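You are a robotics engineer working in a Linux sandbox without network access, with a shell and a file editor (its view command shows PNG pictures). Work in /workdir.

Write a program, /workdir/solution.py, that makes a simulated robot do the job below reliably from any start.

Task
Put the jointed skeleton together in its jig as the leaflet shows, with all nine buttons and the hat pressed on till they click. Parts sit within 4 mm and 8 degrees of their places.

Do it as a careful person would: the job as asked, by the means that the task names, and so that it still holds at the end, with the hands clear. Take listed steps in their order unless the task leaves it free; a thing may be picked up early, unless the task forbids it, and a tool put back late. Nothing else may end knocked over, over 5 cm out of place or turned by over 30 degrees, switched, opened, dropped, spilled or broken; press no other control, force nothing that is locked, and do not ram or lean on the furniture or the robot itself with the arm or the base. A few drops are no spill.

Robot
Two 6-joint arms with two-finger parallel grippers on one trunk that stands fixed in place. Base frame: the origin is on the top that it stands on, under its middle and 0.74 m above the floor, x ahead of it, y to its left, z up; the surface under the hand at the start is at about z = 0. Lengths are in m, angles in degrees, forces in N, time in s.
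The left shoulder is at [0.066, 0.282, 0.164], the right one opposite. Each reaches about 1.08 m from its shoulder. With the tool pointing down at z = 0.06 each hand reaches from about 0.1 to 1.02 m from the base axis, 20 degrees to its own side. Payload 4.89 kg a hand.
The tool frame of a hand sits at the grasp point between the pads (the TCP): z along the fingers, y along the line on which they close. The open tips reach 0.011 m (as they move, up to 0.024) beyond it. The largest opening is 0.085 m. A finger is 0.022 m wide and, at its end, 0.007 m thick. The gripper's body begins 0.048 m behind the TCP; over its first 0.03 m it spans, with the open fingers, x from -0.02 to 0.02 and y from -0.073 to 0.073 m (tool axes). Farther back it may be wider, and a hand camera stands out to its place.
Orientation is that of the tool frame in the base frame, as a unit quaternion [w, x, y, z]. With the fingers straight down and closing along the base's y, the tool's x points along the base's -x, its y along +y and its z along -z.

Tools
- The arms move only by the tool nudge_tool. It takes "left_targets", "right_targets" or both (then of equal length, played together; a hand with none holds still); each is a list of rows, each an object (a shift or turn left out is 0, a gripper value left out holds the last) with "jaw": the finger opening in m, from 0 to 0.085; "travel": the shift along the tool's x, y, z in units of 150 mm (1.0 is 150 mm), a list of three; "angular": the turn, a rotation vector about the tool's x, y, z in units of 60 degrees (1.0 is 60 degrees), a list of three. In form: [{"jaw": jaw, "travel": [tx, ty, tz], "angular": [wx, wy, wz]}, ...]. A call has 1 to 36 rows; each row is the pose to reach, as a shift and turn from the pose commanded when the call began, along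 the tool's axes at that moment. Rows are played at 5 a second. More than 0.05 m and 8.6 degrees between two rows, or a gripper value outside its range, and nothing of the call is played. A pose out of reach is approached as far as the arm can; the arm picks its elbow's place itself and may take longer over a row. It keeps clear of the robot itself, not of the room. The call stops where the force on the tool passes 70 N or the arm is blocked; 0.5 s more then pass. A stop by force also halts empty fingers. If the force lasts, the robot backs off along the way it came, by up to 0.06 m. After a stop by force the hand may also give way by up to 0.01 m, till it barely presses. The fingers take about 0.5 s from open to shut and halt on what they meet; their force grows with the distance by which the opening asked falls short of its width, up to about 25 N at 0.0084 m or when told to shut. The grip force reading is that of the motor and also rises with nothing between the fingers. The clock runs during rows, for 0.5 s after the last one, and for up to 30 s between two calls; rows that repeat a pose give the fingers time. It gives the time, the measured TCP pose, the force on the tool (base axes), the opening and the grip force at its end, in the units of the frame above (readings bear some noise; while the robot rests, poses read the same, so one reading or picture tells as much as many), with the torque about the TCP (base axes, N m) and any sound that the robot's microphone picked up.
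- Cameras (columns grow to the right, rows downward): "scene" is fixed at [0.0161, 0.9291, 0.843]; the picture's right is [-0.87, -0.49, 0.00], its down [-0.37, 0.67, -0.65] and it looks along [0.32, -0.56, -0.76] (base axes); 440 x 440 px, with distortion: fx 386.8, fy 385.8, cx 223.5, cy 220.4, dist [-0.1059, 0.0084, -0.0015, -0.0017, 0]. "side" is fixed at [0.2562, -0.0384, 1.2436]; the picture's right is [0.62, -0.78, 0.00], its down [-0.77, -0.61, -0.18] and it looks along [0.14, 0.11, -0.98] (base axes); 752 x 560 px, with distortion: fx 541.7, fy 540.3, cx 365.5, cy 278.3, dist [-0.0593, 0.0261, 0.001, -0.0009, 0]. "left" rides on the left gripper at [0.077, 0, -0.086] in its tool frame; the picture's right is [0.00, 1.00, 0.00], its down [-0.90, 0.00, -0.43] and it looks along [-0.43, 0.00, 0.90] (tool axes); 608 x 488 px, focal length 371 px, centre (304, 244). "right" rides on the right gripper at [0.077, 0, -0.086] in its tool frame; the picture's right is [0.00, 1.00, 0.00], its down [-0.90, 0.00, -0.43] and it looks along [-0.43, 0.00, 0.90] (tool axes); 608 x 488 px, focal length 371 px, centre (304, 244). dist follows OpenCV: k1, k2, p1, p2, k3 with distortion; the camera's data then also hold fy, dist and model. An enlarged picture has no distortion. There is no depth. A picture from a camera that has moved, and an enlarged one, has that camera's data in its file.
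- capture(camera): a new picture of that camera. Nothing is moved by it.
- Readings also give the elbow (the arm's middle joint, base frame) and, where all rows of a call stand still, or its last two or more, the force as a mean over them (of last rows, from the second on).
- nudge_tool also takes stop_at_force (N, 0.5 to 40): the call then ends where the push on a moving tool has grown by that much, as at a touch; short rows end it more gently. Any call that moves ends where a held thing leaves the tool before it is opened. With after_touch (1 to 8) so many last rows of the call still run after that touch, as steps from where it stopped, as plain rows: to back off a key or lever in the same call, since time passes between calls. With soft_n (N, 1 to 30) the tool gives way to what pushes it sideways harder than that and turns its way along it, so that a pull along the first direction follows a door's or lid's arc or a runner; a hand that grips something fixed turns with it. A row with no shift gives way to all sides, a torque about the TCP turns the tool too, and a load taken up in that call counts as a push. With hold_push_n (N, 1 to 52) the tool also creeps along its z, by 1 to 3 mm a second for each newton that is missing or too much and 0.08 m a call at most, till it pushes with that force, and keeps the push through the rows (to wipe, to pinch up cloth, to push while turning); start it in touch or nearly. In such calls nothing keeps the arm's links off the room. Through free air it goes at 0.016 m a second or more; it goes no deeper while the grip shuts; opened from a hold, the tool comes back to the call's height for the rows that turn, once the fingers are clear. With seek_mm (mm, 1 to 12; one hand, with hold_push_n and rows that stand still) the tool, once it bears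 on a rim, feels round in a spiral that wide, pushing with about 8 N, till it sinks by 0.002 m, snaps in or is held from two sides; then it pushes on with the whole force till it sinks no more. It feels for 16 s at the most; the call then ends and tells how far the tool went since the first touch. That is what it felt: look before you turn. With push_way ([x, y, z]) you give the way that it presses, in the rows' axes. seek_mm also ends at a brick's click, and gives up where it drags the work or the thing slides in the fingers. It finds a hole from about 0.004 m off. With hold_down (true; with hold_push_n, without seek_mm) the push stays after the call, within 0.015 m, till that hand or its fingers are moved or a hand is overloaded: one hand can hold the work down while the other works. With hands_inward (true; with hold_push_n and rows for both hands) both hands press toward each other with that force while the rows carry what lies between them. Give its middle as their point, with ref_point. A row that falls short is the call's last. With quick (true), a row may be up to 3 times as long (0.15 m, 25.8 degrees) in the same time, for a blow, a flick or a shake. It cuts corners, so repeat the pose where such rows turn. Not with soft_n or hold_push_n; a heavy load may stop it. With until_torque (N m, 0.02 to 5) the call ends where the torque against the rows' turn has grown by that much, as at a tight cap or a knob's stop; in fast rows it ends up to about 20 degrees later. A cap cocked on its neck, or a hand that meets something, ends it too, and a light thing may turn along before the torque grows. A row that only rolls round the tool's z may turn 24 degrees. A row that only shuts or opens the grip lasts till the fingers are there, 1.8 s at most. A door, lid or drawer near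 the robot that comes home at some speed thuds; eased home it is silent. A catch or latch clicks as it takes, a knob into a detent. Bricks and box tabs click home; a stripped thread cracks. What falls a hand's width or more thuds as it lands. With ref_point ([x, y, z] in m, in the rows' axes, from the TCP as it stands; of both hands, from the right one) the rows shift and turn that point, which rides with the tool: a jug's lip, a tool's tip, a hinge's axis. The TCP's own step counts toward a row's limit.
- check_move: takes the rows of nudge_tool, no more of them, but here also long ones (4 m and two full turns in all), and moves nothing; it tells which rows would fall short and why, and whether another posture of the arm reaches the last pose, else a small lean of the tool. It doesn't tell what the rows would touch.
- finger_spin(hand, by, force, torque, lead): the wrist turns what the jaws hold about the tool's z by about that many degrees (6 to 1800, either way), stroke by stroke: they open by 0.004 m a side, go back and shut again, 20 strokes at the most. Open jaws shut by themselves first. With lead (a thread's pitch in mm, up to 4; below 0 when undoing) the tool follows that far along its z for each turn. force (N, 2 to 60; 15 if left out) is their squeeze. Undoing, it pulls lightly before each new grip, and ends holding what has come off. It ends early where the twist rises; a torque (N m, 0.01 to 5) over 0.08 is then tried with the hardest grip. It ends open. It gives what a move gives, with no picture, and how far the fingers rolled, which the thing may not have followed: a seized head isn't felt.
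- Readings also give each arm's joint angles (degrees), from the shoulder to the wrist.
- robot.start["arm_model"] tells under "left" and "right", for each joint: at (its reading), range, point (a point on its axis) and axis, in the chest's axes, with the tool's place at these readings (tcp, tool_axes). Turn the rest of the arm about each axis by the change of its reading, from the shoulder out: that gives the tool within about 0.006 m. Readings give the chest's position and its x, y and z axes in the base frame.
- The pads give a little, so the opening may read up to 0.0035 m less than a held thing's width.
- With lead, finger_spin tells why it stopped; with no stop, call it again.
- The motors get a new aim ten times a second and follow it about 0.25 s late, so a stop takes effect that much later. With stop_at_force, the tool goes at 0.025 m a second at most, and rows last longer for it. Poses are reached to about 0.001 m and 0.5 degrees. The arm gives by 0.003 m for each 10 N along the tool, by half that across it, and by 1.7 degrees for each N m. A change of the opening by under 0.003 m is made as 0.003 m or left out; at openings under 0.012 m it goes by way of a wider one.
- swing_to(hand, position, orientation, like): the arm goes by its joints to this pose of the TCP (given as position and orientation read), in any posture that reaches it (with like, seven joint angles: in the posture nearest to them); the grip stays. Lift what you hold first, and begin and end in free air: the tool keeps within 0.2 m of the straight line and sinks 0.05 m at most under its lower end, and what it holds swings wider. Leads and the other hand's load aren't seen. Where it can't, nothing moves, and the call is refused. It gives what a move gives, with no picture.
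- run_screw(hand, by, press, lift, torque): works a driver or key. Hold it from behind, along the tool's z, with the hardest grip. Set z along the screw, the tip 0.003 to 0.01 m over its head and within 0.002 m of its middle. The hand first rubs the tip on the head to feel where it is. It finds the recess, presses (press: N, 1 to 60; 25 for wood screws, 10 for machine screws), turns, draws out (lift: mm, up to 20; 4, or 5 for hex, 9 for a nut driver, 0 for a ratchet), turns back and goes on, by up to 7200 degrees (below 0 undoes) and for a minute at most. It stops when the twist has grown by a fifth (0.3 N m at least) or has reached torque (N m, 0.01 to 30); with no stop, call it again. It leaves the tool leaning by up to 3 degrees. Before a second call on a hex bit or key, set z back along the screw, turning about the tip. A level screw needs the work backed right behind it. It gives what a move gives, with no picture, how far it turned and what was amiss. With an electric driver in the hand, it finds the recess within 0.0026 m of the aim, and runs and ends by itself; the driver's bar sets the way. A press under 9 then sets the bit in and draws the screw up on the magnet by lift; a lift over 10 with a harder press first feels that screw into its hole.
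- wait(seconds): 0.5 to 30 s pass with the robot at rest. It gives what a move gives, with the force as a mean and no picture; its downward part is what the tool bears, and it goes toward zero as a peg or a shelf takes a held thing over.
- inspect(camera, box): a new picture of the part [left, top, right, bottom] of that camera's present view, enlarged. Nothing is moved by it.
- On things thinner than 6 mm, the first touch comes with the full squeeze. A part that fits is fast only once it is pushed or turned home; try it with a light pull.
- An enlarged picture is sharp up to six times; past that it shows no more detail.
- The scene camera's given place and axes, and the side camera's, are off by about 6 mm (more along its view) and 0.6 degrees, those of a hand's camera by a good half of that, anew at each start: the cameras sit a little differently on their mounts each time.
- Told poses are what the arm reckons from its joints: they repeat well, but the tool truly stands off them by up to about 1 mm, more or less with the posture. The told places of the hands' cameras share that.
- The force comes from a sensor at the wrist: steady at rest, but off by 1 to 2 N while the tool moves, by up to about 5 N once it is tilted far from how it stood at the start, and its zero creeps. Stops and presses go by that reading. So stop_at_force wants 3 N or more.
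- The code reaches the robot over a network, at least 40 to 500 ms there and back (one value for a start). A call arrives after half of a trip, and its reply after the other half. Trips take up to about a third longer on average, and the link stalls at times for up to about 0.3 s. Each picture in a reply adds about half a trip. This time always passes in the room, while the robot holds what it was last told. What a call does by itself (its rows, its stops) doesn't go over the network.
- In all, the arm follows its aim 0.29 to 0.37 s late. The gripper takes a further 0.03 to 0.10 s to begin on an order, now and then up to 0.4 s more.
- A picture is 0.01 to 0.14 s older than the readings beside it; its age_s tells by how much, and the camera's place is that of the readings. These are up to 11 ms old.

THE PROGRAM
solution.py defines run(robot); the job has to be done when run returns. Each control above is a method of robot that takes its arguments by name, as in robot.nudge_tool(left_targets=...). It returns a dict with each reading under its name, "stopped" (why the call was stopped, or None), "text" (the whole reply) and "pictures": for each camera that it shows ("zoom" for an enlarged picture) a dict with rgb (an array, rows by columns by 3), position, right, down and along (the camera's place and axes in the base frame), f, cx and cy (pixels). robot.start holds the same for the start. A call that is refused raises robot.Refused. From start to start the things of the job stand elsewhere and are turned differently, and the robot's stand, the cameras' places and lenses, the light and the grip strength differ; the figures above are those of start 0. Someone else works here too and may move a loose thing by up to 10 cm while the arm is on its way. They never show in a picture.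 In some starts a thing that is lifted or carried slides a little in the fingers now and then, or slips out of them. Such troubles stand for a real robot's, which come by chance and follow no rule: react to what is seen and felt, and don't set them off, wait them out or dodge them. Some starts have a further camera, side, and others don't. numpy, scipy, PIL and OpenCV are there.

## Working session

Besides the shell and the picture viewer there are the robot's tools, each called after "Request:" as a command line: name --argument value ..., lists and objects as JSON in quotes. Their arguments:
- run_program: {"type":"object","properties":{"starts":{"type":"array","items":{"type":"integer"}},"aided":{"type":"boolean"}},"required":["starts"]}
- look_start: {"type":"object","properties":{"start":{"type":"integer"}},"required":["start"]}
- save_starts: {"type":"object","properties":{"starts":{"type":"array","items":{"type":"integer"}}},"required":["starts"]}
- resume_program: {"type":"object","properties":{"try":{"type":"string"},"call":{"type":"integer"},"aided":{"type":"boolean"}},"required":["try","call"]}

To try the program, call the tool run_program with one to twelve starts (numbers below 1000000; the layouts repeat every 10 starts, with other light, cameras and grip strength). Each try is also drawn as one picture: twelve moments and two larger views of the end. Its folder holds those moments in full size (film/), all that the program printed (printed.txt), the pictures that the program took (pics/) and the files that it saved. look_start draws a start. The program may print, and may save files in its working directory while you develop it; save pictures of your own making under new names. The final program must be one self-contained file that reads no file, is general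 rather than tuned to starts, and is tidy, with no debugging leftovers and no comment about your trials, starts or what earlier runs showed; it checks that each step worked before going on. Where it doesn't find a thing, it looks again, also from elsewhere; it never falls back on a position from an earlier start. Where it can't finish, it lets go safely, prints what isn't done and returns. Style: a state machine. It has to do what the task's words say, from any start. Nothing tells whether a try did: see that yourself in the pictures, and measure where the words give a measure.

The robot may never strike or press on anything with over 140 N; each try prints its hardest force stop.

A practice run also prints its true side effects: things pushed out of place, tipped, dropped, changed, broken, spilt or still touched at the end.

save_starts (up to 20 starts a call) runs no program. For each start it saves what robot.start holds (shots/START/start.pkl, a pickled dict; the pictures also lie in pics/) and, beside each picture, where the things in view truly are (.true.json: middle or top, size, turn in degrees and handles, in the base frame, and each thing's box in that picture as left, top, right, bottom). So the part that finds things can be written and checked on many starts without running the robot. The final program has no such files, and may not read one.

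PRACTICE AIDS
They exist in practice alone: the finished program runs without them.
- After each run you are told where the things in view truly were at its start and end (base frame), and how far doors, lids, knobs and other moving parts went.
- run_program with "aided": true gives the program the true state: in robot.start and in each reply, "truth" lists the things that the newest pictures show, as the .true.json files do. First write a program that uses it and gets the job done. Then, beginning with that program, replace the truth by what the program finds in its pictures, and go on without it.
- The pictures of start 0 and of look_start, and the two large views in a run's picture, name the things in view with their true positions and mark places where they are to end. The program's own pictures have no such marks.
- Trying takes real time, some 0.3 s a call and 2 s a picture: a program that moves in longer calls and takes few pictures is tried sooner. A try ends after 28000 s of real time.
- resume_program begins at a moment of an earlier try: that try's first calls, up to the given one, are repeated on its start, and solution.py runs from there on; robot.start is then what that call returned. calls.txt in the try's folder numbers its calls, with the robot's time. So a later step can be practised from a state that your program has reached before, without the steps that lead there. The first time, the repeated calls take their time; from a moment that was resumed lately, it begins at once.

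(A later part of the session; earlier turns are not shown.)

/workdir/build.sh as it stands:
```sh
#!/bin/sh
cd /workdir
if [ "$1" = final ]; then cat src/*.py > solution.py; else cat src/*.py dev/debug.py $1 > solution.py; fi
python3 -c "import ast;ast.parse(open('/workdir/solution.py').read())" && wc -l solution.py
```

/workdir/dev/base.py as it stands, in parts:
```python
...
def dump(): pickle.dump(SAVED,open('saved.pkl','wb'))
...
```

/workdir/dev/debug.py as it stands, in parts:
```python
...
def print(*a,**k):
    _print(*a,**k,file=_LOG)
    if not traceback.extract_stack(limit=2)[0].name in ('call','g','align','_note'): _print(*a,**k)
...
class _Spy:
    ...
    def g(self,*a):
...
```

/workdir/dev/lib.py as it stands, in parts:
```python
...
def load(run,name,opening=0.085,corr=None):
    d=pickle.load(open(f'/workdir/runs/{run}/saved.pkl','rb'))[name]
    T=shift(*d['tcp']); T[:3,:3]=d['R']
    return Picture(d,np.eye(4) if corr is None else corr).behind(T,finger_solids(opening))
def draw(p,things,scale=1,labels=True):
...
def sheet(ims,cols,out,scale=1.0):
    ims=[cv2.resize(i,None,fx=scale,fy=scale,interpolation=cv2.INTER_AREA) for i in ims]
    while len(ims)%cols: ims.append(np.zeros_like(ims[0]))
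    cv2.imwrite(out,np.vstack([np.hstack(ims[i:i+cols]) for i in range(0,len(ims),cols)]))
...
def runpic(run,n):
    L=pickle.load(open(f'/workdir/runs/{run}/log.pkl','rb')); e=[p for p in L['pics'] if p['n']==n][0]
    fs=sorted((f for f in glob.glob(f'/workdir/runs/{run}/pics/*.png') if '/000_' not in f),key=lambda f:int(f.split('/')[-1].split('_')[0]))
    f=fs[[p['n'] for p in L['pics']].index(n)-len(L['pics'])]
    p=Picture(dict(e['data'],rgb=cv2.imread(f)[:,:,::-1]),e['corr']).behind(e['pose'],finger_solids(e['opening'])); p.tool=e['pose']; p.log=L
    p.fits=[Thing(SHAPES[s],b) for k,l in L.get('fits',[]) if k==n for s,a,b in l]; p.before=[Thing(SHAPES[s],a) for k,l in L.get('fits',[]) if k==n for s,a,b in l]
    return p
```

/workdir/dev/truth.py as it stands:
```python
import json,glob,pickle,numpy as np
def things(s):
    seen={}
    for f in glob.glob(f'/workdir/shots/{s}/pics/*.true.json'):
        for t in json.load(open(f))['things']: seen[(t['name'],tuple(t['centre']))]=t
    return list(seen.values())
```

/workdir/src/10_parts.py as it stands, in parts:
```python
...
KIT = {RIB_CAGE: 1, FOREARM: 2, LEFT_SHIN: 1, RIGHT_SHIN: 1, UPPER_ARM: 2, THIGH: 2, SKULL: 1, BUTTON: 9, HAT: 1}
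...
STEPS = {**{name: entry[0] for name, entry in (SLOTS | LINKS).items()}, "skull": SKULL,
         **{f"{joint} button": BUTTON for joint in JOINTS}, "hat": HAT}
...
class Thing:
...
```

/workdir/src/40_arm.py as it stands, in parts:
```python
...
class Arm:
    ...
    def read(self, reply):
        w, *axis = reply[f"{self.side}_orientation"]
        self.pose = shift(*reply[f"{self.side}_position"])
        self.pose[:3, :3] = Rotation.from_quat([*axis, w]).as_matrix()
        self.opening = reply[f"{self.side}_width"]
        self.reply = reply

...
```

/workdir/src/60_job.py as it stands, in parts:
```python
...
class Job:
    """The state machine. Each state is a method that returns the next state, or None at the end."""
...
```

```bash
cd /workdir && cat src/60_job.py
```

```text
# ---------------------------------------------------------------- the job

def view(x, y, z, yaw, pitch=0):
    return flat(x, y, z, yaw) @ turn("y", pitch) @ DOWN


def mirrored(side, pose):
    mirror = mirror_of(side)
    return pose * mirror * mirror[:, None]


JIG_SEARCH = [view(0.36, y, 0.42, 0, 15) for y in (0.05, -0.2, 0.25)]
JIG_VIEWS = [(90, -90, 0.34, 0), (50, -60, 0.13, 0), (0, -60, 0.14, 90), (10, -130, 0.14, -90), (-50, -120, 0.13, 180),
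             (-40, -80, 0.3, 180)]                        # u, v, height and yaw, from the jig's origin
SURVEY = [view(0.2, 0.17, 0.36, -140, 10), view(0.5, 0.53, 0.38, 0, 5), view(0.36, 0.46, 0.38, 165, 5)]
SECOND_SURVEY = [view(0.6, 0.3, 0.38, 45, 5), view(0.4, 0.64, 0.3, 10, 10), view(0.27, 0.66, 0.3, 150, 0),
                 view(0.26, 0.16, 0.32, -160, 5), view(0.56, 0.05, 0.38, 0, 10), view(0.36, 0.2, 0.34, 20, 10)]
PRESS = 30                                                # N, to make a button or the hat click
TRIES = 8


@dataclass(eq=False)
class Plan:
    thing: Thing
    arm: Arm
    grip: Grip
    idle: np.ndarray                                      # the posture in which the other arm waits
    direct: bool                                          # straight into the jig, not by way of a free spot
    cost: float


def load_of(shape, hold):
    """A held part as balls in the tool's frame."""
    centres = apply(inverse(hold), shape.rim[::20] - (0, 0, shape.height / 2))
    return np.c_[centres, np.full(len(centres), 0.012)]


def lifted(pose, height):
    return shift(0, 0, height) @ pose


def carried(pose):
    return lifted(pose, max(CARRY - pose[2, 3], 0.026))


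class Job:
    """The state machine. Each state is a method that returns the next state, or None at the end."""

    def __init__(self, robot):
        self.arms = {side: Arm(robot, side) for side in ("left", "right")}
        self.room = Room()
        self.jig = None
        self.loose = []                                   # the things known to lie about
        self.fitted = {}                                  # the things in the jig, by their steps
        self.step = self.plan = self.hold = self.goal = None
        self.tries = Counter()
        self.failed = []                                  # tool poses at which a grasp didn't work

    def run(self):
        state = self.begin
        while state:
            try:
                state = state()
            except Setback as setback:
                print(f"{self.step or 'setting up'}: {setback}")
                state = self.recover

    # ------------------------------------------------------------ getting about

    def other(self, arm):
        return self.arms[opposite(arm.side)]

    def travel(self, arm, posture, load=None):
        poses = self.room.route(arm.side, arm.posture, posture, self.other(arm).posture, load)
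        if poses is None:
            raise Setback(f"no clear way for the {arm.side} arm")
        arm.follow(poses, None if load is not None else self.next_opening)

    def bring(self, arm, pose, idle=RESTS[0], opening=0.085):
        """Brings an empty hand to a pose, after the other arm has made way."""
        other = self.other(arm)
        if np.abs((other.posture - idle) / (2, 0.01, 0.01, 3, 3, 3)).max() > 1:
            self.next_opening = None
            self.travel(other, idle)
        self.next_opening = opening
        self.travel(arm, posture_of(arm.side, pose))

    def reaches(self, arm, pose):
        return self.room.clearance(arm.side, posture_of(arm.side, pose), RESTS[0])[0] > 0

    # ------------------------------------------------------------ looking

    def note(self, picture, area=TABLE_AREA):
        """Adds the loose things that a picture shows."""
        picture = picture.behind(self.room.leaflet, LEAFLET.solids)
        for thing in self.fitted.values():
            picture = picture.behind(thing.pose, thing.shape.solids)
        plate = Thing(JIG_PLATE, self.jig)
        seen = [thing for thing in picture.search(KIT, area) if plate.gap(thing.middle) > 0]
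        self.loose = distinct(seen + self.loose)

    def look_round(self, arm, pose):
        """Notes what can be seen from a pose. Enlarged pictures are exposed anew, so they show what glare hides."""
        self.bring(arm, pose)
        picture = arm.picture()
        self.note(picture)
        glare = picture.glare() * (picture.hidden == 0)
        for _ in range(5):
            density = cv2.blur(np.float32(glare), (130, 130), borderType=cv2.BORDER_CONSTANT)
            _, most, _, (column, row) = cv2.minMaxLoc(cv2.GaussianBlur(density, (0, 0), 10))
            if most < 0.08:
                break
            self.note(arm.enlarge(column, row, 95))
            glare[max(row - 60, 0):row + 60, max(column - 75, 0):column + 75] = 0

    def assembly_sights(self, picture):
        """What a picture may show of the prints and the fitted bones, each with what lies above it masked."""
        sights = []
        prints = [Thing(shape, self.jig) for name, shape in PRINTS.items() if name not in self.fitted]
        things = [*self.fitted.values(), *prints]
        for layer in (3, 2, 1, 0):
            level = [thing for thing in things if round(thing.pose[2, 3] / PLATE) == layer]
            sights += [(picture, thing) for thing in level if layer < 3]
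            for thing in level:
                picture = picture.behind(thing.pose, thing.shape.solids)
        return sights

    def assembly_offset(self, picture):
        """Where the assembly is in a picture, as a motion from where it is noted."""
        motion, match, _ = align(self.assembly_sights(picture), np.array([1, 1, 0.4, 1, 1, 4]) * MM, 2.5 * MM)
        return motion if match > 0.5 else np.eye(4)

    # ------------------------------------------------------------ planning

    def peg(self, joint):
        part, index = JOINTS[joint]
        return apply(self.fitted[part].pose, self.fitted[part].shape.pegs[index])[:2]

    def seats(self):
        """The poses, all as good as each other, in which the present step's part is to end."""
        step = self.step
        if step in SLOTS:
            return [self.jig @ SLOTS[step][1]]
        if step in LINKS:
            upper, lower = (self.peg(joint) for joint in LINKS[step][1:])
            yaw = np.degrees(np.arctan2(*(upper - lower)[::-1]))
            return [flat(*(upper + lower) / 2, 2 * PLATE, yaw + side) for side in (90, -90)]
        if step == "skull":
            head = apply(self.jig, (0, 0.049, 0))[:2] - self.peg("neck")
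            return [flat(*self.peg("neck"), 2 * PLATE, np.degrees(np.arctan2(head[1], head[0])) - 90)]
        if step == "hat":
            return [self.fitted["skull"].pose @ shift(*SKULL.pegs[0, :2], PLATE)]
        return [flat(*self.peg(step.removesuffix(" button")), 3 * PLATE, yaw) for yaw in range(0, 360, 30)]

    def crowding(self, thing, grips):
        """How far the open fingers stay from everything else, for each grip."""
        points = apply(thing.pose, np.array([grip.fingers for grip in grips]))
        gaps = np.full(points.shape[:2], 0.02)
        for other in [*self.loose, *self.fitted.values(), Thing(JIG_PLATE, self.jig)]:
            if other is not thing and other.gap(thing.middle) < thing.shape.radius + 0.06:
                over = points[..., 2] - other.pose[2, 3] - other.shape.height
                gaps = np.minimum(gaps, np.maximum(other.gap(points), over))
        return gaps.min(1)

    def spare(self, arm, tools, idle, load=None):
        """The least clearance over each series of tool poses (the last axis of poses)."""
        postures = posture_of(arm.side, tools.reshape(-1, 4, 4))
        return self.room.clearance(arm.side, postures, idle, load).reshape(tools.shape[:-2]).min(-1)

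    def plan_for(self, thing):
        """The best way to take a thing."""
        grips = GRIPS[thing.shape]
        holds = np.array([grip.hold for grip in grips])
        tools = thing.pose @ holds
        series = np.stack([tools, tools @ shift(0, 0, -LOOK), carried(thing.pose) @ holds], 1)
        costs = np.array([grip.cost for grip in grips]) + 1.5 * np.maximum(3 * MM - self.crowding(thing, grips), 0) / MM
        for tool in self.failed:
            costs += 15 * (np.abs(tools - tool).max((1, 2)) < 0.02)
        fits = np.array([grip.direct for grip in grips])
        plans = []
        for arm in self.arms.values():
            direct = fits.copy()
            ends = np.array([[seat, carried(seat)] for seat in self.seats()])[None] @ holds[fits][:, None, None]
            direct[fits] = self.spare(arm, ends, RESTS[0]).max(1) > 0
            postures = posture_of(arm.side, tools)
            effort = np.abs(postures[:, 5]) / 200 + postures[:, 1] + (self.plan is not None and arm is not self.plan.arm)
            for rank, idle in enumerate(RESTS):
                spare = self.spare(arm, series, idle)
                total = costs + effort + 0.3 * rank + 8 * ~direct + 8 * np.maximum(1 - spare / AMPLE, 0)
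                best = np.argmin(np.where(spare > 0, total, np.inf))
                if spare[best] > 0:
                    plans.append(Plan(thing, arm, grips[best], idle, direct[best], total[best]))
                if spare.max() < -0.5 or total[best] < 3 and spare[best] > 0:
                    break
        return min(plans, key=lambda plan: plan.cost, default=None)

    def free_spot(self):
        """A pose on the open table, near the held part, where it can be laid down and taken again with ease."""
        arm, shape = self.plan.arm, self.plan.thing.shape
        now = arm.pose @ inverse(self.hold)
        spots = np.array([flat(x, y, 0, yaw_of(now) + yaw) @ shift(*-shape.middle[:2], 0) for x in np.arange(0.2, 0.66, 0.03)
                          for y in np.arange(-0.66, 0.67, 0.03) for yaw in range(0, 360, 360 if shape is BUTTON else 45)
                          if np.hypot(x - BASE[0], abs(y) - BASE[1]) > 0.31])
        spots = spots[np.argsort(np.linalg.norm(spots[:, :2, 3] - now[:2, 3], axis=1), kind="stable")]
        others = [*self.loose, Thing(JIG_PLATE, self.jig)]
        for margin in (0.03, 0.02):
            for spot in spots:
                thing = Thing(shape, spot)
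                near = [other for other in others if other.gap(thing.middle) < shape.radius + margin]
                if any(other.gap(thing.outline).min() < margin for other in near):
                    continue
                tools = np.array([spot, carried(spot)]) @ self.hold
                if self.spare(arm, tools, self.plan.idle, load_of(shape, self.hold)) > AMPLE \
                        and self.room.furniture_gap((thing.middle[None, None], shape.radius + 0.04)) > 0:
                    return spot
        raise Setback("no free spot on the table")

    # ------------------------------------------------------------ the states

    def begin(self):
        for arm in self.arms.values():
            arm.rise(max(0.36 - arm.pose[2, 3], 0))
        return self.find_jig

    def find_jig(self):
        arm = self.arms["left"]
        for pose in JIG_SEARCH:
            self.bring(arm, pose)
            found = distinct(arm.picture().search([JIG], freedom=LOOSE))
            if found:
                self.jig = flat(*found[0].pose[:2, 3], 0, yaw_of(found[0].pose))
                return self.survey
        raise Setback("the jig isn't to be seen")

    def survey(self):
        """Each hand in turn calibrates its camera on the jig and looks over its side of the table."""
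        for arm in self.arms.values():
            pictures = []
            for u, v, height, yaw in JIG_VIEWS:
                pose = view(*apply(self.jig, (u * MM, v * MM, 0))[:2], height, yaw)
                if not self.reaches(arm, pose):
                    continue
                self.bring(arm, pose)
                pictures.append(arm.picture())
                if self.room.leaflet is None:
                    found = distinct(pictures[-1].search([LEAFLET], freedom=LOOSE))
                    self.room.leaflet = found[0].pose if found else None
            arm.correction, jig, match = calibrate(pictures, self.jig)
            if match < 0.8 or self.room.leaflet is None:
                raise Setback("the jig or the leaflet isn't seen well")
            self.jig = flat(*jig[:2, 3], 0, yaw_of(jig))
            pictures[0].camera = pictures[0].told @ arm.correction
            leaflet = pictures[0].fit(LEAFLET, self.room.leaflet, LOOSE, 8 * MM)
            self.room.leaflet = flat(*leaflet.pose[:2, 3], 0, yaw_of(leaflet.pose))
            for picture in (pictures[0], pictures[-1]):
                picture.camera = picture.told @ arm.correction
                self.note(picture)
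            for pose in SURVEY:
                self.look_round(arm, mirrored(arm.side, pose))
        return self.choose

    def choose(self):
        """Takes up the next step of the leaflet, and plans how to fetch its part."""
        self.step = next((step for step in STEPS if step not in self.fitted), None)
        if self.step is None:
            return self.finish
        self.tries[self.step] += 1
        if self.tries[self.step] > TRIES:
            return self.finish
        things = [thing for thing in self.loose if thing.shape is STEPS[self.step]]
        hand = (self.plan.arm if self.plan else self.arms["right"]).side
        things.sort(key=lambda thing: np.linalg.norm(thing.middle - BASE * mirror_of(hand)[:3]))
        for thing in things:
            plan = self.plan_for(thing)
            if plan:
                self.plan = plan
                return self.approach
        return self.search

    def search(self):
        """Looks from further places until the part that is wanted shows."""
        known = [thing for thing in self.loose if thing.shape is STEPS[self.step]]
        for arm in self.arms.values():
            for pose in SURVEY + SECOND_SURVEY:
                pose = mirrored(arm.side, pose)
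                if self.reaches(arm, pose):
                    self.look_round(arm, pose)
                if sum(thing.shape is STEPS[self.step] for thing in self.loose) > len(known):
                    return self.choose
        return self.finish

    def approach(self):
        """Goes over the part and looks whether it still lies as noted."""
        plan = self.plan
        arm, thing = plan.arm, plan.thing
        self.bring(arm, thing.pose @ plan.grip.hold @ shift(0, 0, -LOOK), plan.idle, plan.grip.opening)
        picture = arm.picture(thing.middle, thing.shape.radius + 0.03)
        seen = picture.fit(thing.shape, thing.pose, LEVEL, 5 * MM)
        if seen.match > 0.8 and seen.share > 0.4:
            thing.pose = flat(*seen.pose[:2, 3], thing.pose[2, 3], yaw_of(thing.pose if thing.shape is BUTTON else seen.pose))
            return self.grasp
        self.loose.remove(thing)
        arm.rise(0.12, 0.085)
        self.note(arm.picture())
        return self.choose

    def grasp(self):
        plan = self.plan
        arm, thing = plan.arm, plan.thing
        tool = thing.pose @ plan.grip.hold
        self.failed.append(tool)
        above = thing.shape.height + 3 * MM
        arm.settle(lifted(tool, above))
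        if arm.feel((0, 0, -above), 7):
            raise Setback("the fingers met something on the way down")
        arm.grip(0)
        if not -4.5 * MM < arm.opening - plan.grip.width < 2 * MM:
            raise Setback("the fingers didn't close on the part")
        self.failed.pop()
        self.hold = inverse(thing.pose) @ arm.pose
        self.loose.remove(thing)
        arm.rise(carried(thing.pose)[2, 3] - thing.pose[2, 3])
        return self.carry if plan.direct else self.set_aside

    def set_aside(self):
        """Lays the held part on a free spot, to be taken again in a better grip."""
        arm, shape = self.plan.arm, self.plan.thing.shape
        spot = self.free_spot()
        self.travel(arm, posture_of(arm.side, carried(spot) @ self.hold), load_of(shape, self.hold))
        arm.follow(arm.line(lifted(spot, 0.01) @ self.hold, 0.015))
        arm.feel((0, 0, -0.013), 4)
        self.release()
        self.loose.append(Thing(shape, spot, 0.8))
        return self.choose

    def release(self):
        arm = self.plan.arm
        arm.grip(self.plan.grip.opening)
        self.hold = None
        arm.rise(LOOK)

    def carry(self):
        """Takes the part over its seat, and measures there how it lies in the fingers and where the seat is."""
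        arm, shape = self.plan.arm, self.plan.thing.shape
        seats, load = self.seats(), load_of(shape, self.hold)
        tools = np.array([[seat, carried(seat)] for seat in seats]) @ self.hold
        spare = np.minimum(self.spare(arm, tools, self.plan.idle, load), AMPLE)
        seat = seats[np.argmax(spare / AMPLE - np.abs(posture_of(arm.side, tools[:, 0])[:, 5] - arm.posture[5]) / 400)]
        self.travel(arm, posture_of(arm.side, carried(seat) @ self.hold), load)
        picture = arm.picture()
        freedom = np.array([1, 1, 0.3, 1, 1, 0.1] if shape is BUTTON else [4, 4, 1, 30, 30, 50]) * MM
        held = picture.fit(shape, arm.pose @ inverse(self.hold), freedom, 3 * MM)
        if held.match < 0.7:
            raise Setback("the part isn't seen between the fingers")
        self.hold = inverse(held.pose) @ arm.pose
        self.goal = self.assembly_offset(picture.behind(held.pose, shape.solids)) @ seat
        self.seat = seat
        return self.insert

    def insert(self):
        arm, shape = self.plan.arm, self.plan.thing.shape
        above = 0.011 if self.step in SLOTS else 0.009 if shape in (BUTTON, HAT) else 0.017
        tool = self.goal @ self.hold
        arm.settle(lifted(tool, above))
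        arm.feel((0, 0, -above - 2 * MM), 10)
        left = (arm.pose - tool)[2, 3]
        if shape in (BUTTON, HAT):
            arm.play([arm.aim] * 12, hold_push_n=PRESS)
        elif left > 1.5 * MM:
            raise Setback("the part doesn't go down on its seat")
        self.release()
        return self.check

    def check(self):
        arm, shape = self.plan.arm, self.plan.thing.shape
        picture = arm.picture()
        offset = self.assembly_offset(picture.behind(self.seat, shape.solids))
        seen = picture.fit(shape, offset @ self.seat, np.array([3, 3, 3, 30, 30, 50]) * MM, 3 * MM)
        pose = inverse(offset) @ seen.pose
        if seen.match < 0.7 or distance(pose, self.seat) > 2.5 * MM or tilt_of(pose) > 3:
            raise Setback("the part isn't in its place")
        self.fitted[self.step] = Thing(shape, flat(*pose[:2, 3], self.seat[2, 3], yaw_of(pose)))
        return self.choose

    def recover(self):
        return None

    def finish(self):
        for arm in self.arms.values():
            self.next_opening = None
            self.travel(arm, RESTS[0])
        missing = [step for step in STEPS if step not in self.fitted]
        print(f"Not done: {', '.join(missing)}." if missing else "The skeleton is assembled.")
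        return None


def run(robot):
    Job(robot).run()
```

```bash
cd /workdir && cat dev/lib.py dev/show.py dev/grid.py; tail -25 runs/012_start0/log.txt | cut -c1-220; ls runs/012_start0 | head -20; ls start0/pics
```

```text
import glob,sys,pickle,time
sys.path.insert(0,'/workdir/dev')
from truth import things as truth_things
for f in sorted(glob.glob('/workdir/src/*.py')):
    exec(compile(open(f).read(),f,'exec'))
def load(run,name,opening=0.085,corr=None):
    d=pickle.load(open(f'/workdir/runs/{run}/saved.pkl','rb'))[name]
    T=shift(*d['tcp']); T[:3,:3]=d['R']
    return Picture(d,np.eye(4) if corr is None else corr).behind(T,finger_solids(opening))
def draw(p,things,scale=1,labels=True):
    im=np.uint8(p.rgb[:,:,::-1]*(1-0.35*p.hidden[...,None])+p.hidden[...,None]*(0,60,0)).copy()
    im=cv2.resize(im,None,fx=scale,fy=scale,interpolation=cv2.INTER_CUBIC)
    for t in things:
        for u in (p.project(apply(t.pose,t.shape.rim[::2]))+0.5)*scale-0.5:
            if 0<=u[0]<im.shape[1]-1 and 0<=u[1]<im.shape[0]-1: im[int(u[1]+.5),int(u[0]+.5)]=(0,255,0) if t.shape.name!='jig' else (255,255,0)
        if labels:
            u=p.project(t.middle)*scale; cv2.putText(im,f'{t.shape.name[:5]} {t.match:.2f}',(int(u[0]),int(u[1])),0,0.45,(0,0,255),1,cv2.LINE_AA)
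    return im
def sheet(ims,cols,out,scale=1.0):
    ims=[cv2.resize(i,None,fx=scale,fy=scale,interpolation=cv2.INTER_AREA) for i in ims]
    while len(ims)%cols: ims.append(np.zeros_like(ims[0]))
    cv2.imwrite(out,np.vstack([np.hstack(ims[i:i+cols]) for i in range(0,len(ims),cols)]))
SHAPES={s.name:s for s in [*KIT,JIG,LEAFLET]}|{k+' print':v for k,v in PRINTS.items()}
def runpic(run,n):
    L=pickle.load(open(f'/workdir/runs/{run}/log.pkl','rb')); e=[p for p in L['pics'] if p['n']==n][0]
    fs=sorted((f for f in glob.glob(f'/workdir/runs/{run}/pics/*.png') if '/000_' not in f),key=lambda f:int(f.split('/')[-1].split('_')[0]))
    f=fs[[p['n'] for p in L['pics']].index(n)-len(L['pics'])]
    p=Picture(dict(e['data'],rgb=cv2.imread(f)[:,:,::-1]),e['corr']).behind(e['pose'],finger_solids(e['opening'])); p.tool=e['pose']; p.log=L
    p.fits=[Thing(SHAPES[s],b) for k,l in L.get('fits',[]) if k==n for s,a,b in l]; p.before=[Thing(SHAPES[s],a) for k,l in L.get('fits',[]) if k==n for s,a,b in l]
    return p
exec(open('/workdir/dev/lib.py').read())
# show.py run scale n...
run=sys.argv[1]; sc=float(sys.argv[2]); ims=[]
for n in sys.argv[3:]:
    r=run
    if ':' in n: r,n=n.split(':')
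    p=runpic(r,int(n)); p.hidden*=0.3; im=draw(p,p.fits,labels=False); im=cv2.resize(im,(608,488)); cv2.putText(im,n,(5,20),0,0.6,(0,255,255),2); ims.append(im)
sheet(ims,min(len(ims),int(2.7/sc)),'/tmp/g.png',sc)
import sys
from PIL import Image
# grid.py out cols scale files...
out=sys.argv[1]; c=int(sys.argv[2]); sc=float(sys.argv[3]); fs=sys.argv[4:]
ims=[Image.open(f).convert('RGB') for f in fs]
w=int(max(i.width for i in ims)*sc); h=int(max(i.height for i in ims)*sc)
W=Image.new('RGB',(w*c,h*((len(ims)+c-1)//c)))
for k,i in enumerate(ims): W.paste(i.resize((int(i.width*sc),int(i.height*sc)),Image.LANCZOS),((k%c)*w,(k//c)*h))
W.save(out)
    pic#155 check/right shin: d=[0.87 0.26 0.4 ] rot=[-0.05  0.2  -0.08] match=0.99 share=0.95
[354.7s #155 272s] left upper arm: left at (339.8,671.8,-0.0 y146.4 t0.0) direct=True lean=0 idle=60.0 cost=0.4
    pic#158 approach/upper arm: d=[-0.85  0.63 -0.56] rot=[-0.01  0.01  0.05] match=1.00 share=0.93
    #163 nudge_tool l n=5 {'stop_at_force': 7} -> p=[339.2 672.1  25.4] F=[0.6, -0.2, 0.2] w=0.0208  
    pic#167 carry/upper arm: d=[-0.17  0.51 -0.7 ] rot=[-0.27  0.29 -0.26] match=0.95 share=0.40
    pic#167 carry/assembly: d=[ 0.29  0.24 -0.05] rot=[ 0.02  0.07 -0.16] match=0.95 share=0.36
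    #172 nudge_tool l n=8 {'stop_at_force': 10} -> p=[274.2 149.1  42.4] F=[0.5, -0.3, 0.9] w=0.0137 {'stopped in row 8 (left hand)': "the force on the tool changed by as much as was asked; the commanded pose now lies on
    pic#175 check/assembly: d=[ 0.39  0.31 -0.33] rot=[ 0.05  0.04 -0.13] match=0.94 share=0.48
    pic#175 check/upper arm: d=[-0.01 -0.08  0.48] rot=[-0.02  0.46  0.12] match=0.98 share=0.95
[390.4s #175 303s] right upper arm: right at (665.0,-341.5,0.0 y1.7 t0.0) direct=True lean=0 idle=60.0 cost=2.0
    pic#178 approach/upper arm: d=[ 0.73 -0.47 -0.49] rot=[ 0.01  0.   -0.12] match=1.00 share=1.00
    #183 nudge_tool r n=5 {'stop_at_force': 7} -> p=[ 666.1 -342.6   25. ] F=[0.6, -0.2, -0.1] w=0.0208  
    pic#187 carry/upper arm: d=[ 0.19 -0.1  -0.54] rot=[0.33 0.21 0.17] match=1.00 share=0.41
    pic#187 carry/assembly: d=[ 0.19 -0.29  0.08] rot=[-0.01  0.01  0.06] match=0.98 share=0.31
    #192 nudge_tool r n=8 {'stop_at_force': 10} -> p=[414.5 149.7  41.7] F=[0.2, -1.5, 5.1] w=0.0137  
    pic#195 check/assembly: d=[ 0.35 -0.46  0.03] rot=[0.01 0.02 0.01] match=0.97 share=0.43
    pic#195 check/upper arm: d=[-0.25  0.07  0.76] rot=[0.17 0.46 0.19] match=0.94 share=1.00
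[428.5s #195 332s] left thigh: right at (637.3,-137.2,0.0 y169.4 t0.0) direct=True lean=0 idle=60.0 cost=1.0
    pic#198 approach/thigh: d=[ 0.77 -1.23 -0.66] rot=[-0.01  0.    0.16] match=1.00 share=1.00
    #203 nudge_tool r n=5 {'stop_at_force': 7} -> p=[ 638.2 -139.2   24.9] F=[0.5, -0.6, 0.6] w=0.0208  
    pic#207 carry/thigh: d=[-0.34  0.    0.4 ] rot=[ 1.79 -0.65  0.02] match=0.86 share=0.43
    pic#207 carry/assembly: d=[-0.47 -0.06 -0.31] rot=[0.   0.07 0.1 ] match=0.94 share=0.30
    #211 nudge_tool r n=8 {'stop_at_force': 10} -> p=[304.6  27.4  41.7] F=[0.0, -0.4, 1.2] w=0.0137 {'stopped in row 8 (right hand)': "the force on the tool changed by as much as was asked; the commanded pose now lies o
left thigh: the part doesn't go down on its seat
END clock 458.1 calls 211 pics 43 355s
calls.txt
film
film.png
log.pkl
log.txt
pics
printed.txt
solution.py
000_left.json
000_left.png
000_right.json
000_right.png
000_scene.json
000_scene.png
000_side.json
000_side.png
```

View /workdir/start0/pics/000_side.png

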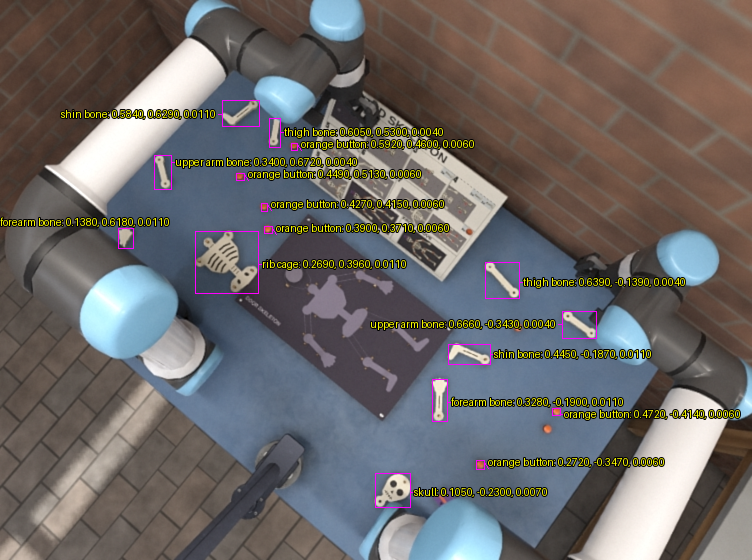

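```bash
cd /workdir && sed -i 's/elif left > 1.5 \* MM:/elif left > 3 * MM:/' src/60_job.py && cat > dev/mkresume.py <<'EOF'
import sys,pickle,base64,zlib
run,n=sys.argv[1],int(sys.argv[2])
L=pickle.load(open(f'/workdir/runs/{run}/log.pkl','rb'))
if n not in L['states']: print(sorted(L['states'])); sys.exit(1)
S=L['states'][n]
import numpy as np
def plain(x):
    if isinstance(x,np.ndarray): return x.tolist()
    if isinstance(x,dict): return {k:plain(v) for k,v in x.items()}
    if isinstance(x,(list,tuple)): return [plain(v) for v in x]
    if isinstance(x,np.generic): return x.item()
    return x
open('/tmp/resume.py','w').write(f'''
_S={plain(S)!r}
_N0={n}
_EXTRA=None
def run(robot):
    global _SPY
    _SPY=_Spy(robot); _SPY.clock=0; _SPY.n=_N0
    A=np.array
    start=dict(robot.start); start['pictures']={{s:robot.capture(camera=s)['pictures'][s] for s in ('left','right')}}; _SPY.start=start; _SPY.n+=2
    job=Job(_SPY); shapes={{s.name:s for s in KIT}}
    job.jig=A(_S['jig']); job.room.leaflet=A(_S['leaflet']); job.loose=[Thing(shapes[a],A(b),c,d) for a,b,c,d in _S['loose']]
    job.fitted={{k:Thing(STEPS[k],A(v)) for k,v in _S['fitted'].items()}}
    for k,a in job.arms.items(): a.correction=A(_S['corr'][k]); a.aim=A(_S['aim'][k])
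    job.begin=(lambda: _EXTRA(job)) if _EXTRA else job.choose
    try: job.run()
    finally:
        print('END clock',_SPY.clock,'calls',_SPY.n,'pics',len(_PICS),f'{{time.time()-_T0:.0f}}s')
        pickle.dump(dict(states=_STATES,pics=_PICS,fits=_FITS),open('log.pkl','wb'))
''')
EOF
python3 dev/mkresume.py 012_start0 195 && ./build.sh /tmp/resume.py && sed -n '193,197p' runs/012_start0/calls.txt | cut -c1-150
```

```text
1230 solution.py
193 426.8 s nudge_tool
194 428.5 s nudge_tool
195 428.8 s capture
196 434.1 s nudge_tool
197 435.4 s nudge_tool
```

Request:
resume_program --try "012_start0" --call 195

```text
start 0: the program ran to its end; ended at 549 s after 68 calls; force stops 0; side effects: sk button is still touched; picture: runs/013_start0/film.png
truly, at the start (base frame, m): rib cage middle [0.269, 0.396, 0.011], turned -6.0 degrees; forearm bone middle [0.138, 0.618, 0.011], turned 120.0 degrees; shin bone middle [0.584, 0.629, 0.011], turned -100.0 degrees; forearm bone middle [0.328, -0.19, 0.011], turned 125.0 degrees; shin bone middle [0.445, -0.187, 0.011], turned -165.0 degrees; skull middle [0.105, -0.23, 0.007], turned -104.0 degrees; upper arm bone middle [0.34, 0.672, 0.004], turned 147.0 degrees; thigh bone middle [0.605, 0.53, 0.004], turned 122.0 degrees; upper arm bone middle [0.666, -0.343, 0.004], turned 1.0 degrees; thigh bone middle [0.639, -0.139, 0.004], turned -11.0 degrees; orange button middle [0.39, 0.371, 0.006], turned 164.0 degrees; orange button middle [0.427, 0.415, 0.006], turned 71.0 degrees; orange button middle [0.592, 0.46, 0.006], turned 11.0 degrees; orange button middle [0.449, 0.513, 0.006], turned -9.0 degrees; orange button middle [0.472, -0.414, 0.006], turned -11.0 degrees; orange button middle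 [0.272, -0.347, 0.006], turned -72.0 degrees
truly, at the end (base frame, m): rib cage middle [0.345, 0.128, 0.02], turned 0.0 degrees; forearm bone middle [0.449, 0.093, 0.02], turned 14.0 degrees; shin bone middle [0.287, -0.047, 0.02], turned 6.0 degrees; forearm bone middle [0.245, 0.091, 0.02], turned -8.0 degrees; shin bone middle [0.404, -0.047, 0.02], turned -6.0 degrees; skull middle [0.346, 0.227, 0.024], turned -1.0 degrees; upper arm bone middle [0.275, 0.149, 0.021], turned 133.0 degrees; thigh bone middle [0.385, 0.027, 0.021], turned 17.0 degrees; upper arm bone middle [0.416, 0.149, 0.021], turned 48.0 degrees; thigh bone middle [0.305, 0.028, 0.021], turned -16.0 degrees; orange button middle [0.343, 0.193, 0.057], turned 134.0 degrees; orange button middle [0.427, 0.415, 0.006], turned 71.0 degrees; orange button middle [0.592, 0.46, 0.006], turned 11.0 degrees; orange button middle [0.449, 0.513, 0.006], turned -9.0 degrees; orange button middle [0.472, -0.414, 0.006], turned -11.0 degrees; orange button middle [0.272, -0.347, 0.006], turned -72.0 degrees
neck button: the part isn't seen between the fingers
END clock 548.9 calls 263 pics 11 412s
```

```bash
cd /workdir && cut -c1-200 runs/013_start0/log.txt; python3 dev/show.py 013_start0 0.9 $(grep -o 'pic#[0-9]*' runs/013_start0/log.txt | cut -c5- | uniq | tail -6)
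```

```text
[0s #197 303s] left thigh: right at (637.3,-137.2,0.0 y169.4 t0.0) direct=True lean=0 idle=60.0 cost=1.0
    pic#200 approach/thigh: d=[ 0.46 -1.31 -0.73] rot=[-0.01  0.    0.15] match=1.00 share=1.00
    #205 nudge_tool r n=5 {'stop_at_force': 7} -> p=[ 637.9 -138.8   25.1] F=[-0.2, -0.3, 0.7] w=0.0208  
    pic#209 carry/thigh: d=[ 0.13 -0.34  0.64] rot=[ 2.16 -0.9   0.14] match=0.83 share=0.42
    pic#209 carry/assembly: d=[-0.36 -0.26 -0.38] rot=[-0.01  0.07  0.09] match=0.93 share=0.31
    #214 nudge_tool r n=8 {'stop_at_force': 10} -> p=[305.3  27.7  42.1] F=[-0.3, -0.7, 1.3] w=0.0137 {'stopped in row 8 (right hand)': "the force on the tool changed by as much as was asked; the comm
    pic#217 check/assembly: d=[-0.19 -0.13 -0.3 ] rot=[-0.02  0.07  0.09] match=0.94 share=0.42
    pic#217 check/thigh: d=[0.67 0.2  0.73] rot=[-0.41 -0.05 -0.39] match=0.94 share=1.00
[463.6s #217 333s] right thigh: left at (603.9,529.7,-0.1 y122.2 t0.0) direct=True lean=0 idle=60.0 cost=1.6
    pic#221 approach/thigh: d=[ 0.42  0.24 -0.67] rot=[-0.01  0.01 -0.01] match=1.00 share=0.93
    #225 nudge_tool l n=5 {'stop_at_force': 7} -> p=[604.3 530.3  25.1] F=[0.6, -0.6, 0.0] w=0.0208  
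    pic#229 carry/thigh: d=[-0.1   0.28 -0.34] rot=[ 0.41 -0.26  0.1 ] match=0.92 share=0.42
    pic#229 carry/assembly: d=[ 0.46 -0.34 -0.15] rot=[ 0.12  0.03 -0.35] match=0.96 share=0.43
    #232 nudge_tool l n=8 {'stop_at_force': 10} -> p=[384.6  27.6  41.8] F=[-1.0, 0.4, 6.6] w=0.0137  
    pic#235 check/assembly: d=[ 0.24 -0.41  0.  ] rot=[ 0.18 -0.11 -0.3 ] match=0.87 share=0.50
    pic#235 check/thigh: d=[-0.54  0.16  0.67] rot=[ 0.27  0.07 -0.29] match=0.97 share=0.96
[499.1s #235 368s] skull: left at (72.9,-220.2,-0.1 y-104.2 t0.0) direct=True lean=0 idle=105.0 cost=1.2
    pic#238 approach/skull: d=[-1.08 -1.41 -0.68] rot=[ 0.    0.02 -0.1 ] match=1.00 share=0.65
    #243 nudge_tool l n=5 {'stop_at_force': 7} -> p=[  72.1 -221.8   25. ] F=[0.6, -0.5, -0.2] w=0.0288  
    pic#247 carry/skull: d=[-0.11  1.63 -0.13] rot=[-0.44 -0.09  0.23] match=0.94 share=0.27
    pic#247 carry/assembly: d=[ 0.41 -0.22  0.4 ] rot=[-0.1   0.01 -0.47] match=1.00 share=0.30
    #250 nudge_tool l n=8 {'stop_at_force': 10} -> p=[345.2 192.4  41.9] F=[-2.2, 0.4, 7.4] w=0.0221  
    pic#253 check/assembly: d=[ 0.2  -0.24  0.3 ] rot=[-0.05  0.04 -0.42] match=1.00 share=0.32
    pic#253 check/skull: d=[ 0.29 -0.33  0.82] rot=[-0.45  0.06 -0.34] match=0.99 share=0.64
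[531.2s #253 399s] neck button: left at (389.2,371.7,-0.0 y-0.0 t0.0) direct=True lean=0 idle=60.0 cost=0.3
    pic#256 approach/button: d=[-1.24 -0.13 -0.1 ] rot=[-0.  0.  0.] match=0.98 share=1.00
    #259 nudge_tool l n=6 {'stop_at_force': 7} -> p=[388.3 371.3  26.9] F=[0.6, -0.2, 0.1] w=0.0232  
    pic#263 carry/button: d=[-0.96  0.45 -0.1 ] rot=[-0.  0. -0.] match=0.48 share=0.46
neck button: the part isn't seen between the fingers
END clock 548.9 calls 263 pics 11 412s
```

View /tmp/g.png

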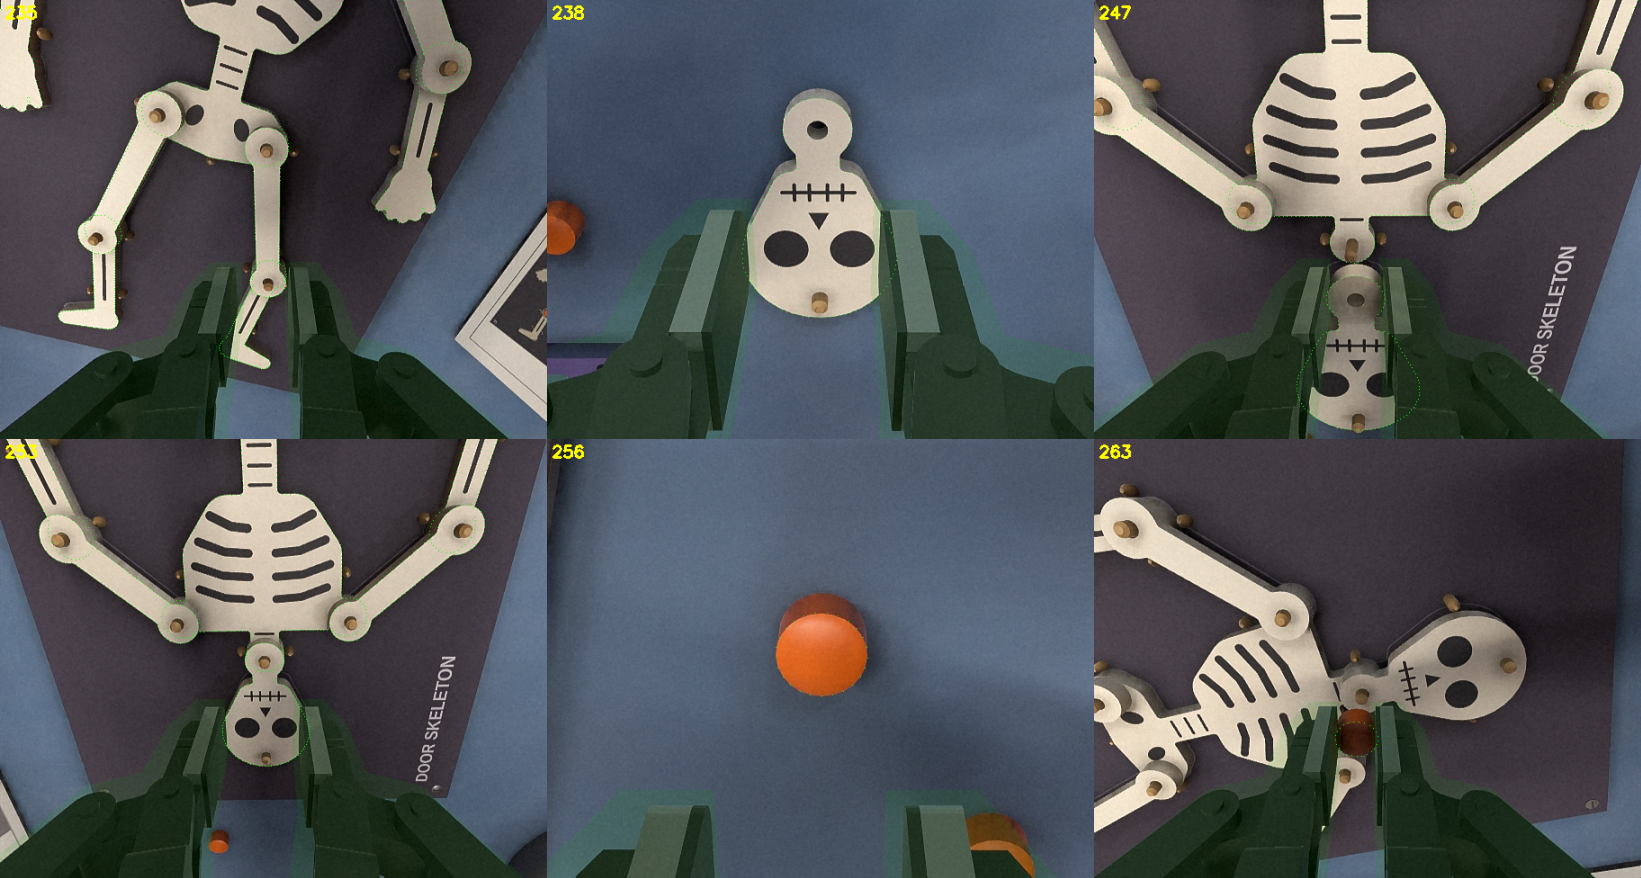

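```bash
cd /workdir && cat > dev/crop.py <<'EOF'
exec(open('/workdir/dev/lib.py').read())
# crop.py run x0 y0 x1 y1 scale n...
run=sys.argv[1]; x0,y0,x1,y1,sc=map(int,sys.argv[2:7]); ims=[]
for n in sys.argv[7:]:
    r=run
    if ':' in n: r,n=n.split(':')
    p=runpic(r,int(n)); p.hidden*=0.3; p.rgb=255*(p.rgb/255)**0.75; im=draw(p,p.fits,scale=sc,labels=False)[y0*sc:y1*sc,x0*sc:x1*sc].copy(); cv2.putText(im,n,(5,20),0,0.6,(0,255,255),2); ims.append(im)
sheet(ims,min(len(ims),max(1,1700//ims[0].shape[1])),'/tmp/g.png')
EOF
python3 dev/crop.py 013_start0 230 190 360 480 3 209 229 247 263
```

```text
(no output)
```

View /tmp/g.png

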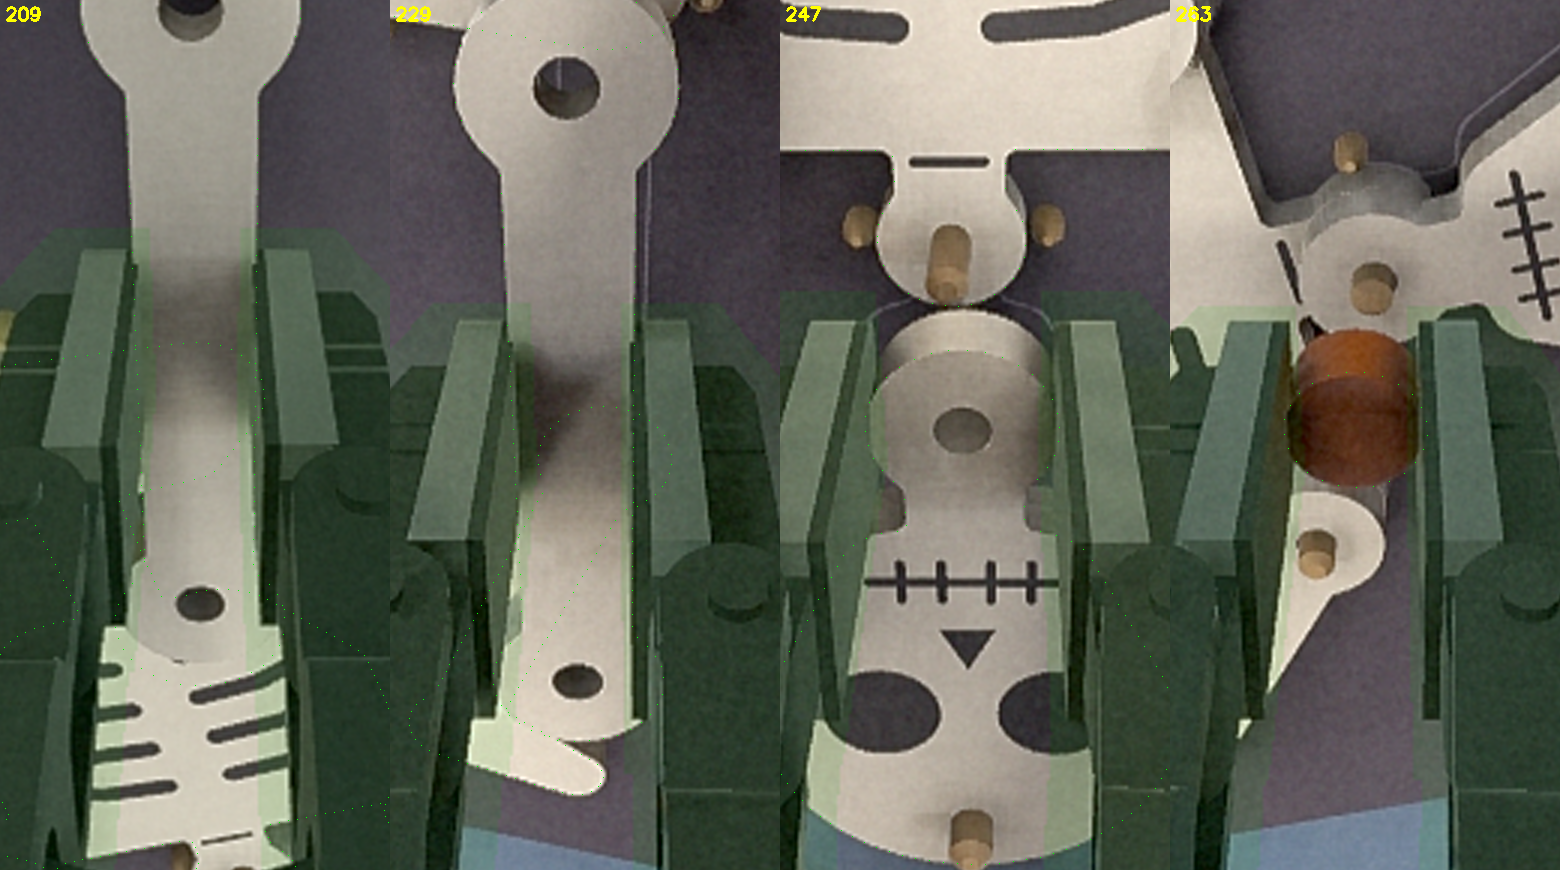

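```bash
cd /workdir && cat dev/truth.py; ls runs | tr '\n' ' '; python3 -c "
import pickle
d=pickle.load(open('runs/009_start10/saved.pkl','rb')); print(list(d.keys()))"; ls /tmp/*.py
```

```text
import json,glob,pickle,numpy as np
def things(s):
    seen={}
    for f in glob.glob(f'/workdir/shots/{s}/pics/*.true.json'):
        for t in json.load(open(f))['things']: seen[(t['name'],tuple(t['centre']))]=t
    return list(seen.values())
002_start0 003_start0 004_start0 007_start0 008_start0 009_start10 009_start22 009_start25 009_start27 009_start28 009_start3 009_start34 009_start41 009_start6 009_start9 010_start3 011_start0 012_start0 013_start0 ['left0', 'left1', 'left2', 'left3', 'left4', 'right0', 'right1', 'right2', 'right3', 'right4']
/tmp/resume.py
/tmp/t.py
/tmp/t1.py
/tmp/t2.py
/tmp/t3.py
/tmp/t4.py
/tmp/t5.py
/tmp/t6.py
/tmp/t7.py
/tmp/t8.py
/tmp/t9.py
```

```bash
cd /workdir && ls -lt /tmp/t*.py | head -4; for f in /tmp/t5.py /tmp/t6.py; do echo "--$f"; head -30 $f | cut -c1-200; done
```

```text
-rw-r--r-- 1 agent agent  613 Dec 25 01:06 /tmp/t.py
-rw-r--r-- 1 agent agent  700 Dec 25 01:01 /tmp/t9.py
-rw-r--r-- 1 agent agent  408 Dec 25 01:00 /tmp/t8.py
-rw-r--r-- 1 agent agent  456 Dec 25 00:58 /tmp/t7.py
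--/tmp/t5.py
exec(open('/workdir/dev/lib.py').read())
ims=[]
Y,X=np.meshgrid(np.arange(-0.5,0.55,0.0015),np.arange(0.42,0.66,0.0015))
for s in (10,41,22,3,34,25,6,27,28,9):
    row=[]
    for n in ('left4','right4'):
        p=load(f'009_start{s}',n); im=np.uint8(p.sample(p.rgb,np.dstack([X,Y,0*X+0.003])))[:,:,::-1].copy()
        for y in np.arange(-0.5,0.55,0.1): cv2.line(im,(int((y+0.5)/0.0015),0),(int((y+0.5)/0.0015),8),(0,255,255))
        for x in (0.5,0.55,0.6): cv2.line(im,(0,int((x-0.42)/0.0015)),(10,int((x-0.42)/0.0015)),(0,255,255))
        ims.append(im)
sheet(ims,2,'/tmp/g.png',1)
--/tmp/t6.py
exec(open('/workdir/dev/lib.py').read())
np.set_printoptions(suppress=True,precision=1,linewidth=200)
ps=[load('010_start3',f'left{i}') for i in range(10)]
X,J,ok=calibrate(ps,distinct(ps[0].search([JIG],freedom=LOOSE))[0].pose)
for p in ps: p.camera=p.told@X
R=Shape('plate',[pair(133,130,0.1)+pair(133,-312,0.1)],tint=(0,-1,0))
for p in (ps[0],ps[4],ps[6]):
    pts,pl,off,_=p.edges(R,J,8*MM); l=apply(inverse(J),pts)*1e3
    print([ (n,round(float(np.median(off[m])*1e3),1)) for n,m in (('u+',l[:,0]>132),('u-',l[:,0]<-132),('v+',l[:,1]>129),('v-',l[:,1]<-311)) if m.sum()>30])
# space carving of the brass pins
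U,V=np.meshgrid(np.arange(-125,125,0.5),np.arange(100,-280,-0.5)); vol=[]
for z in np.arange(9,34,1.0):
    P=apply(J,np.dstack([U,V,0*U+z])*MM); votes=0; n=0
    for p in ps:
        c=p.sample(p.rgb,P); vis=p.sample(p.hidden,P,1.0)<0.5
        votes=votes+vis*((c[...,0]-c[...,2])/(c.sum(-1)+1)>0.045); n=n+vis
    vol.append((votes>=0.75*n)&(n>=3))
vol=np.array(vol); cnt,lab,st,cen=cv2.connectedComponentsWithStats(np.uint8(vol[2:].any(0)))
for i in range(1,cnt):
    if st[i,4]<15: continue
    m=lab==i; area=np.array([(v&m).sum()*0.25 for v in vol]); top=np.nonzero(area)[0].max()+9
    print(np.array([cen[i,0]*0.5-125,100-cen[i,1]*0.5]),'top',top,'r',np.sqrt(area/np.pi)[:top-8:2])
p=load('003_start0','skull'); t=distinct(p.search([SKULL],freedom=LOOSE))[0]; print(t.match,t.pose[:3,3]*1e3)
U,V=np.meshgrid(np.arange(-8,8,0.05),np.arange(76,60,-0.05))
ims=[np.uint8(p.sample(p.rgb,apply(t.pose,np.dstack([U,V,0*U+z])*MM)))[:,:,::-1].copy() for z in (8,11,14)]
for im in ims: cv2.circle(im,(160,160),60,(0,255,0),1); cv2.circle(im,(160,160),30,(0,255,0),1)
sheet(ims,3,'/tmp/g.png')
```

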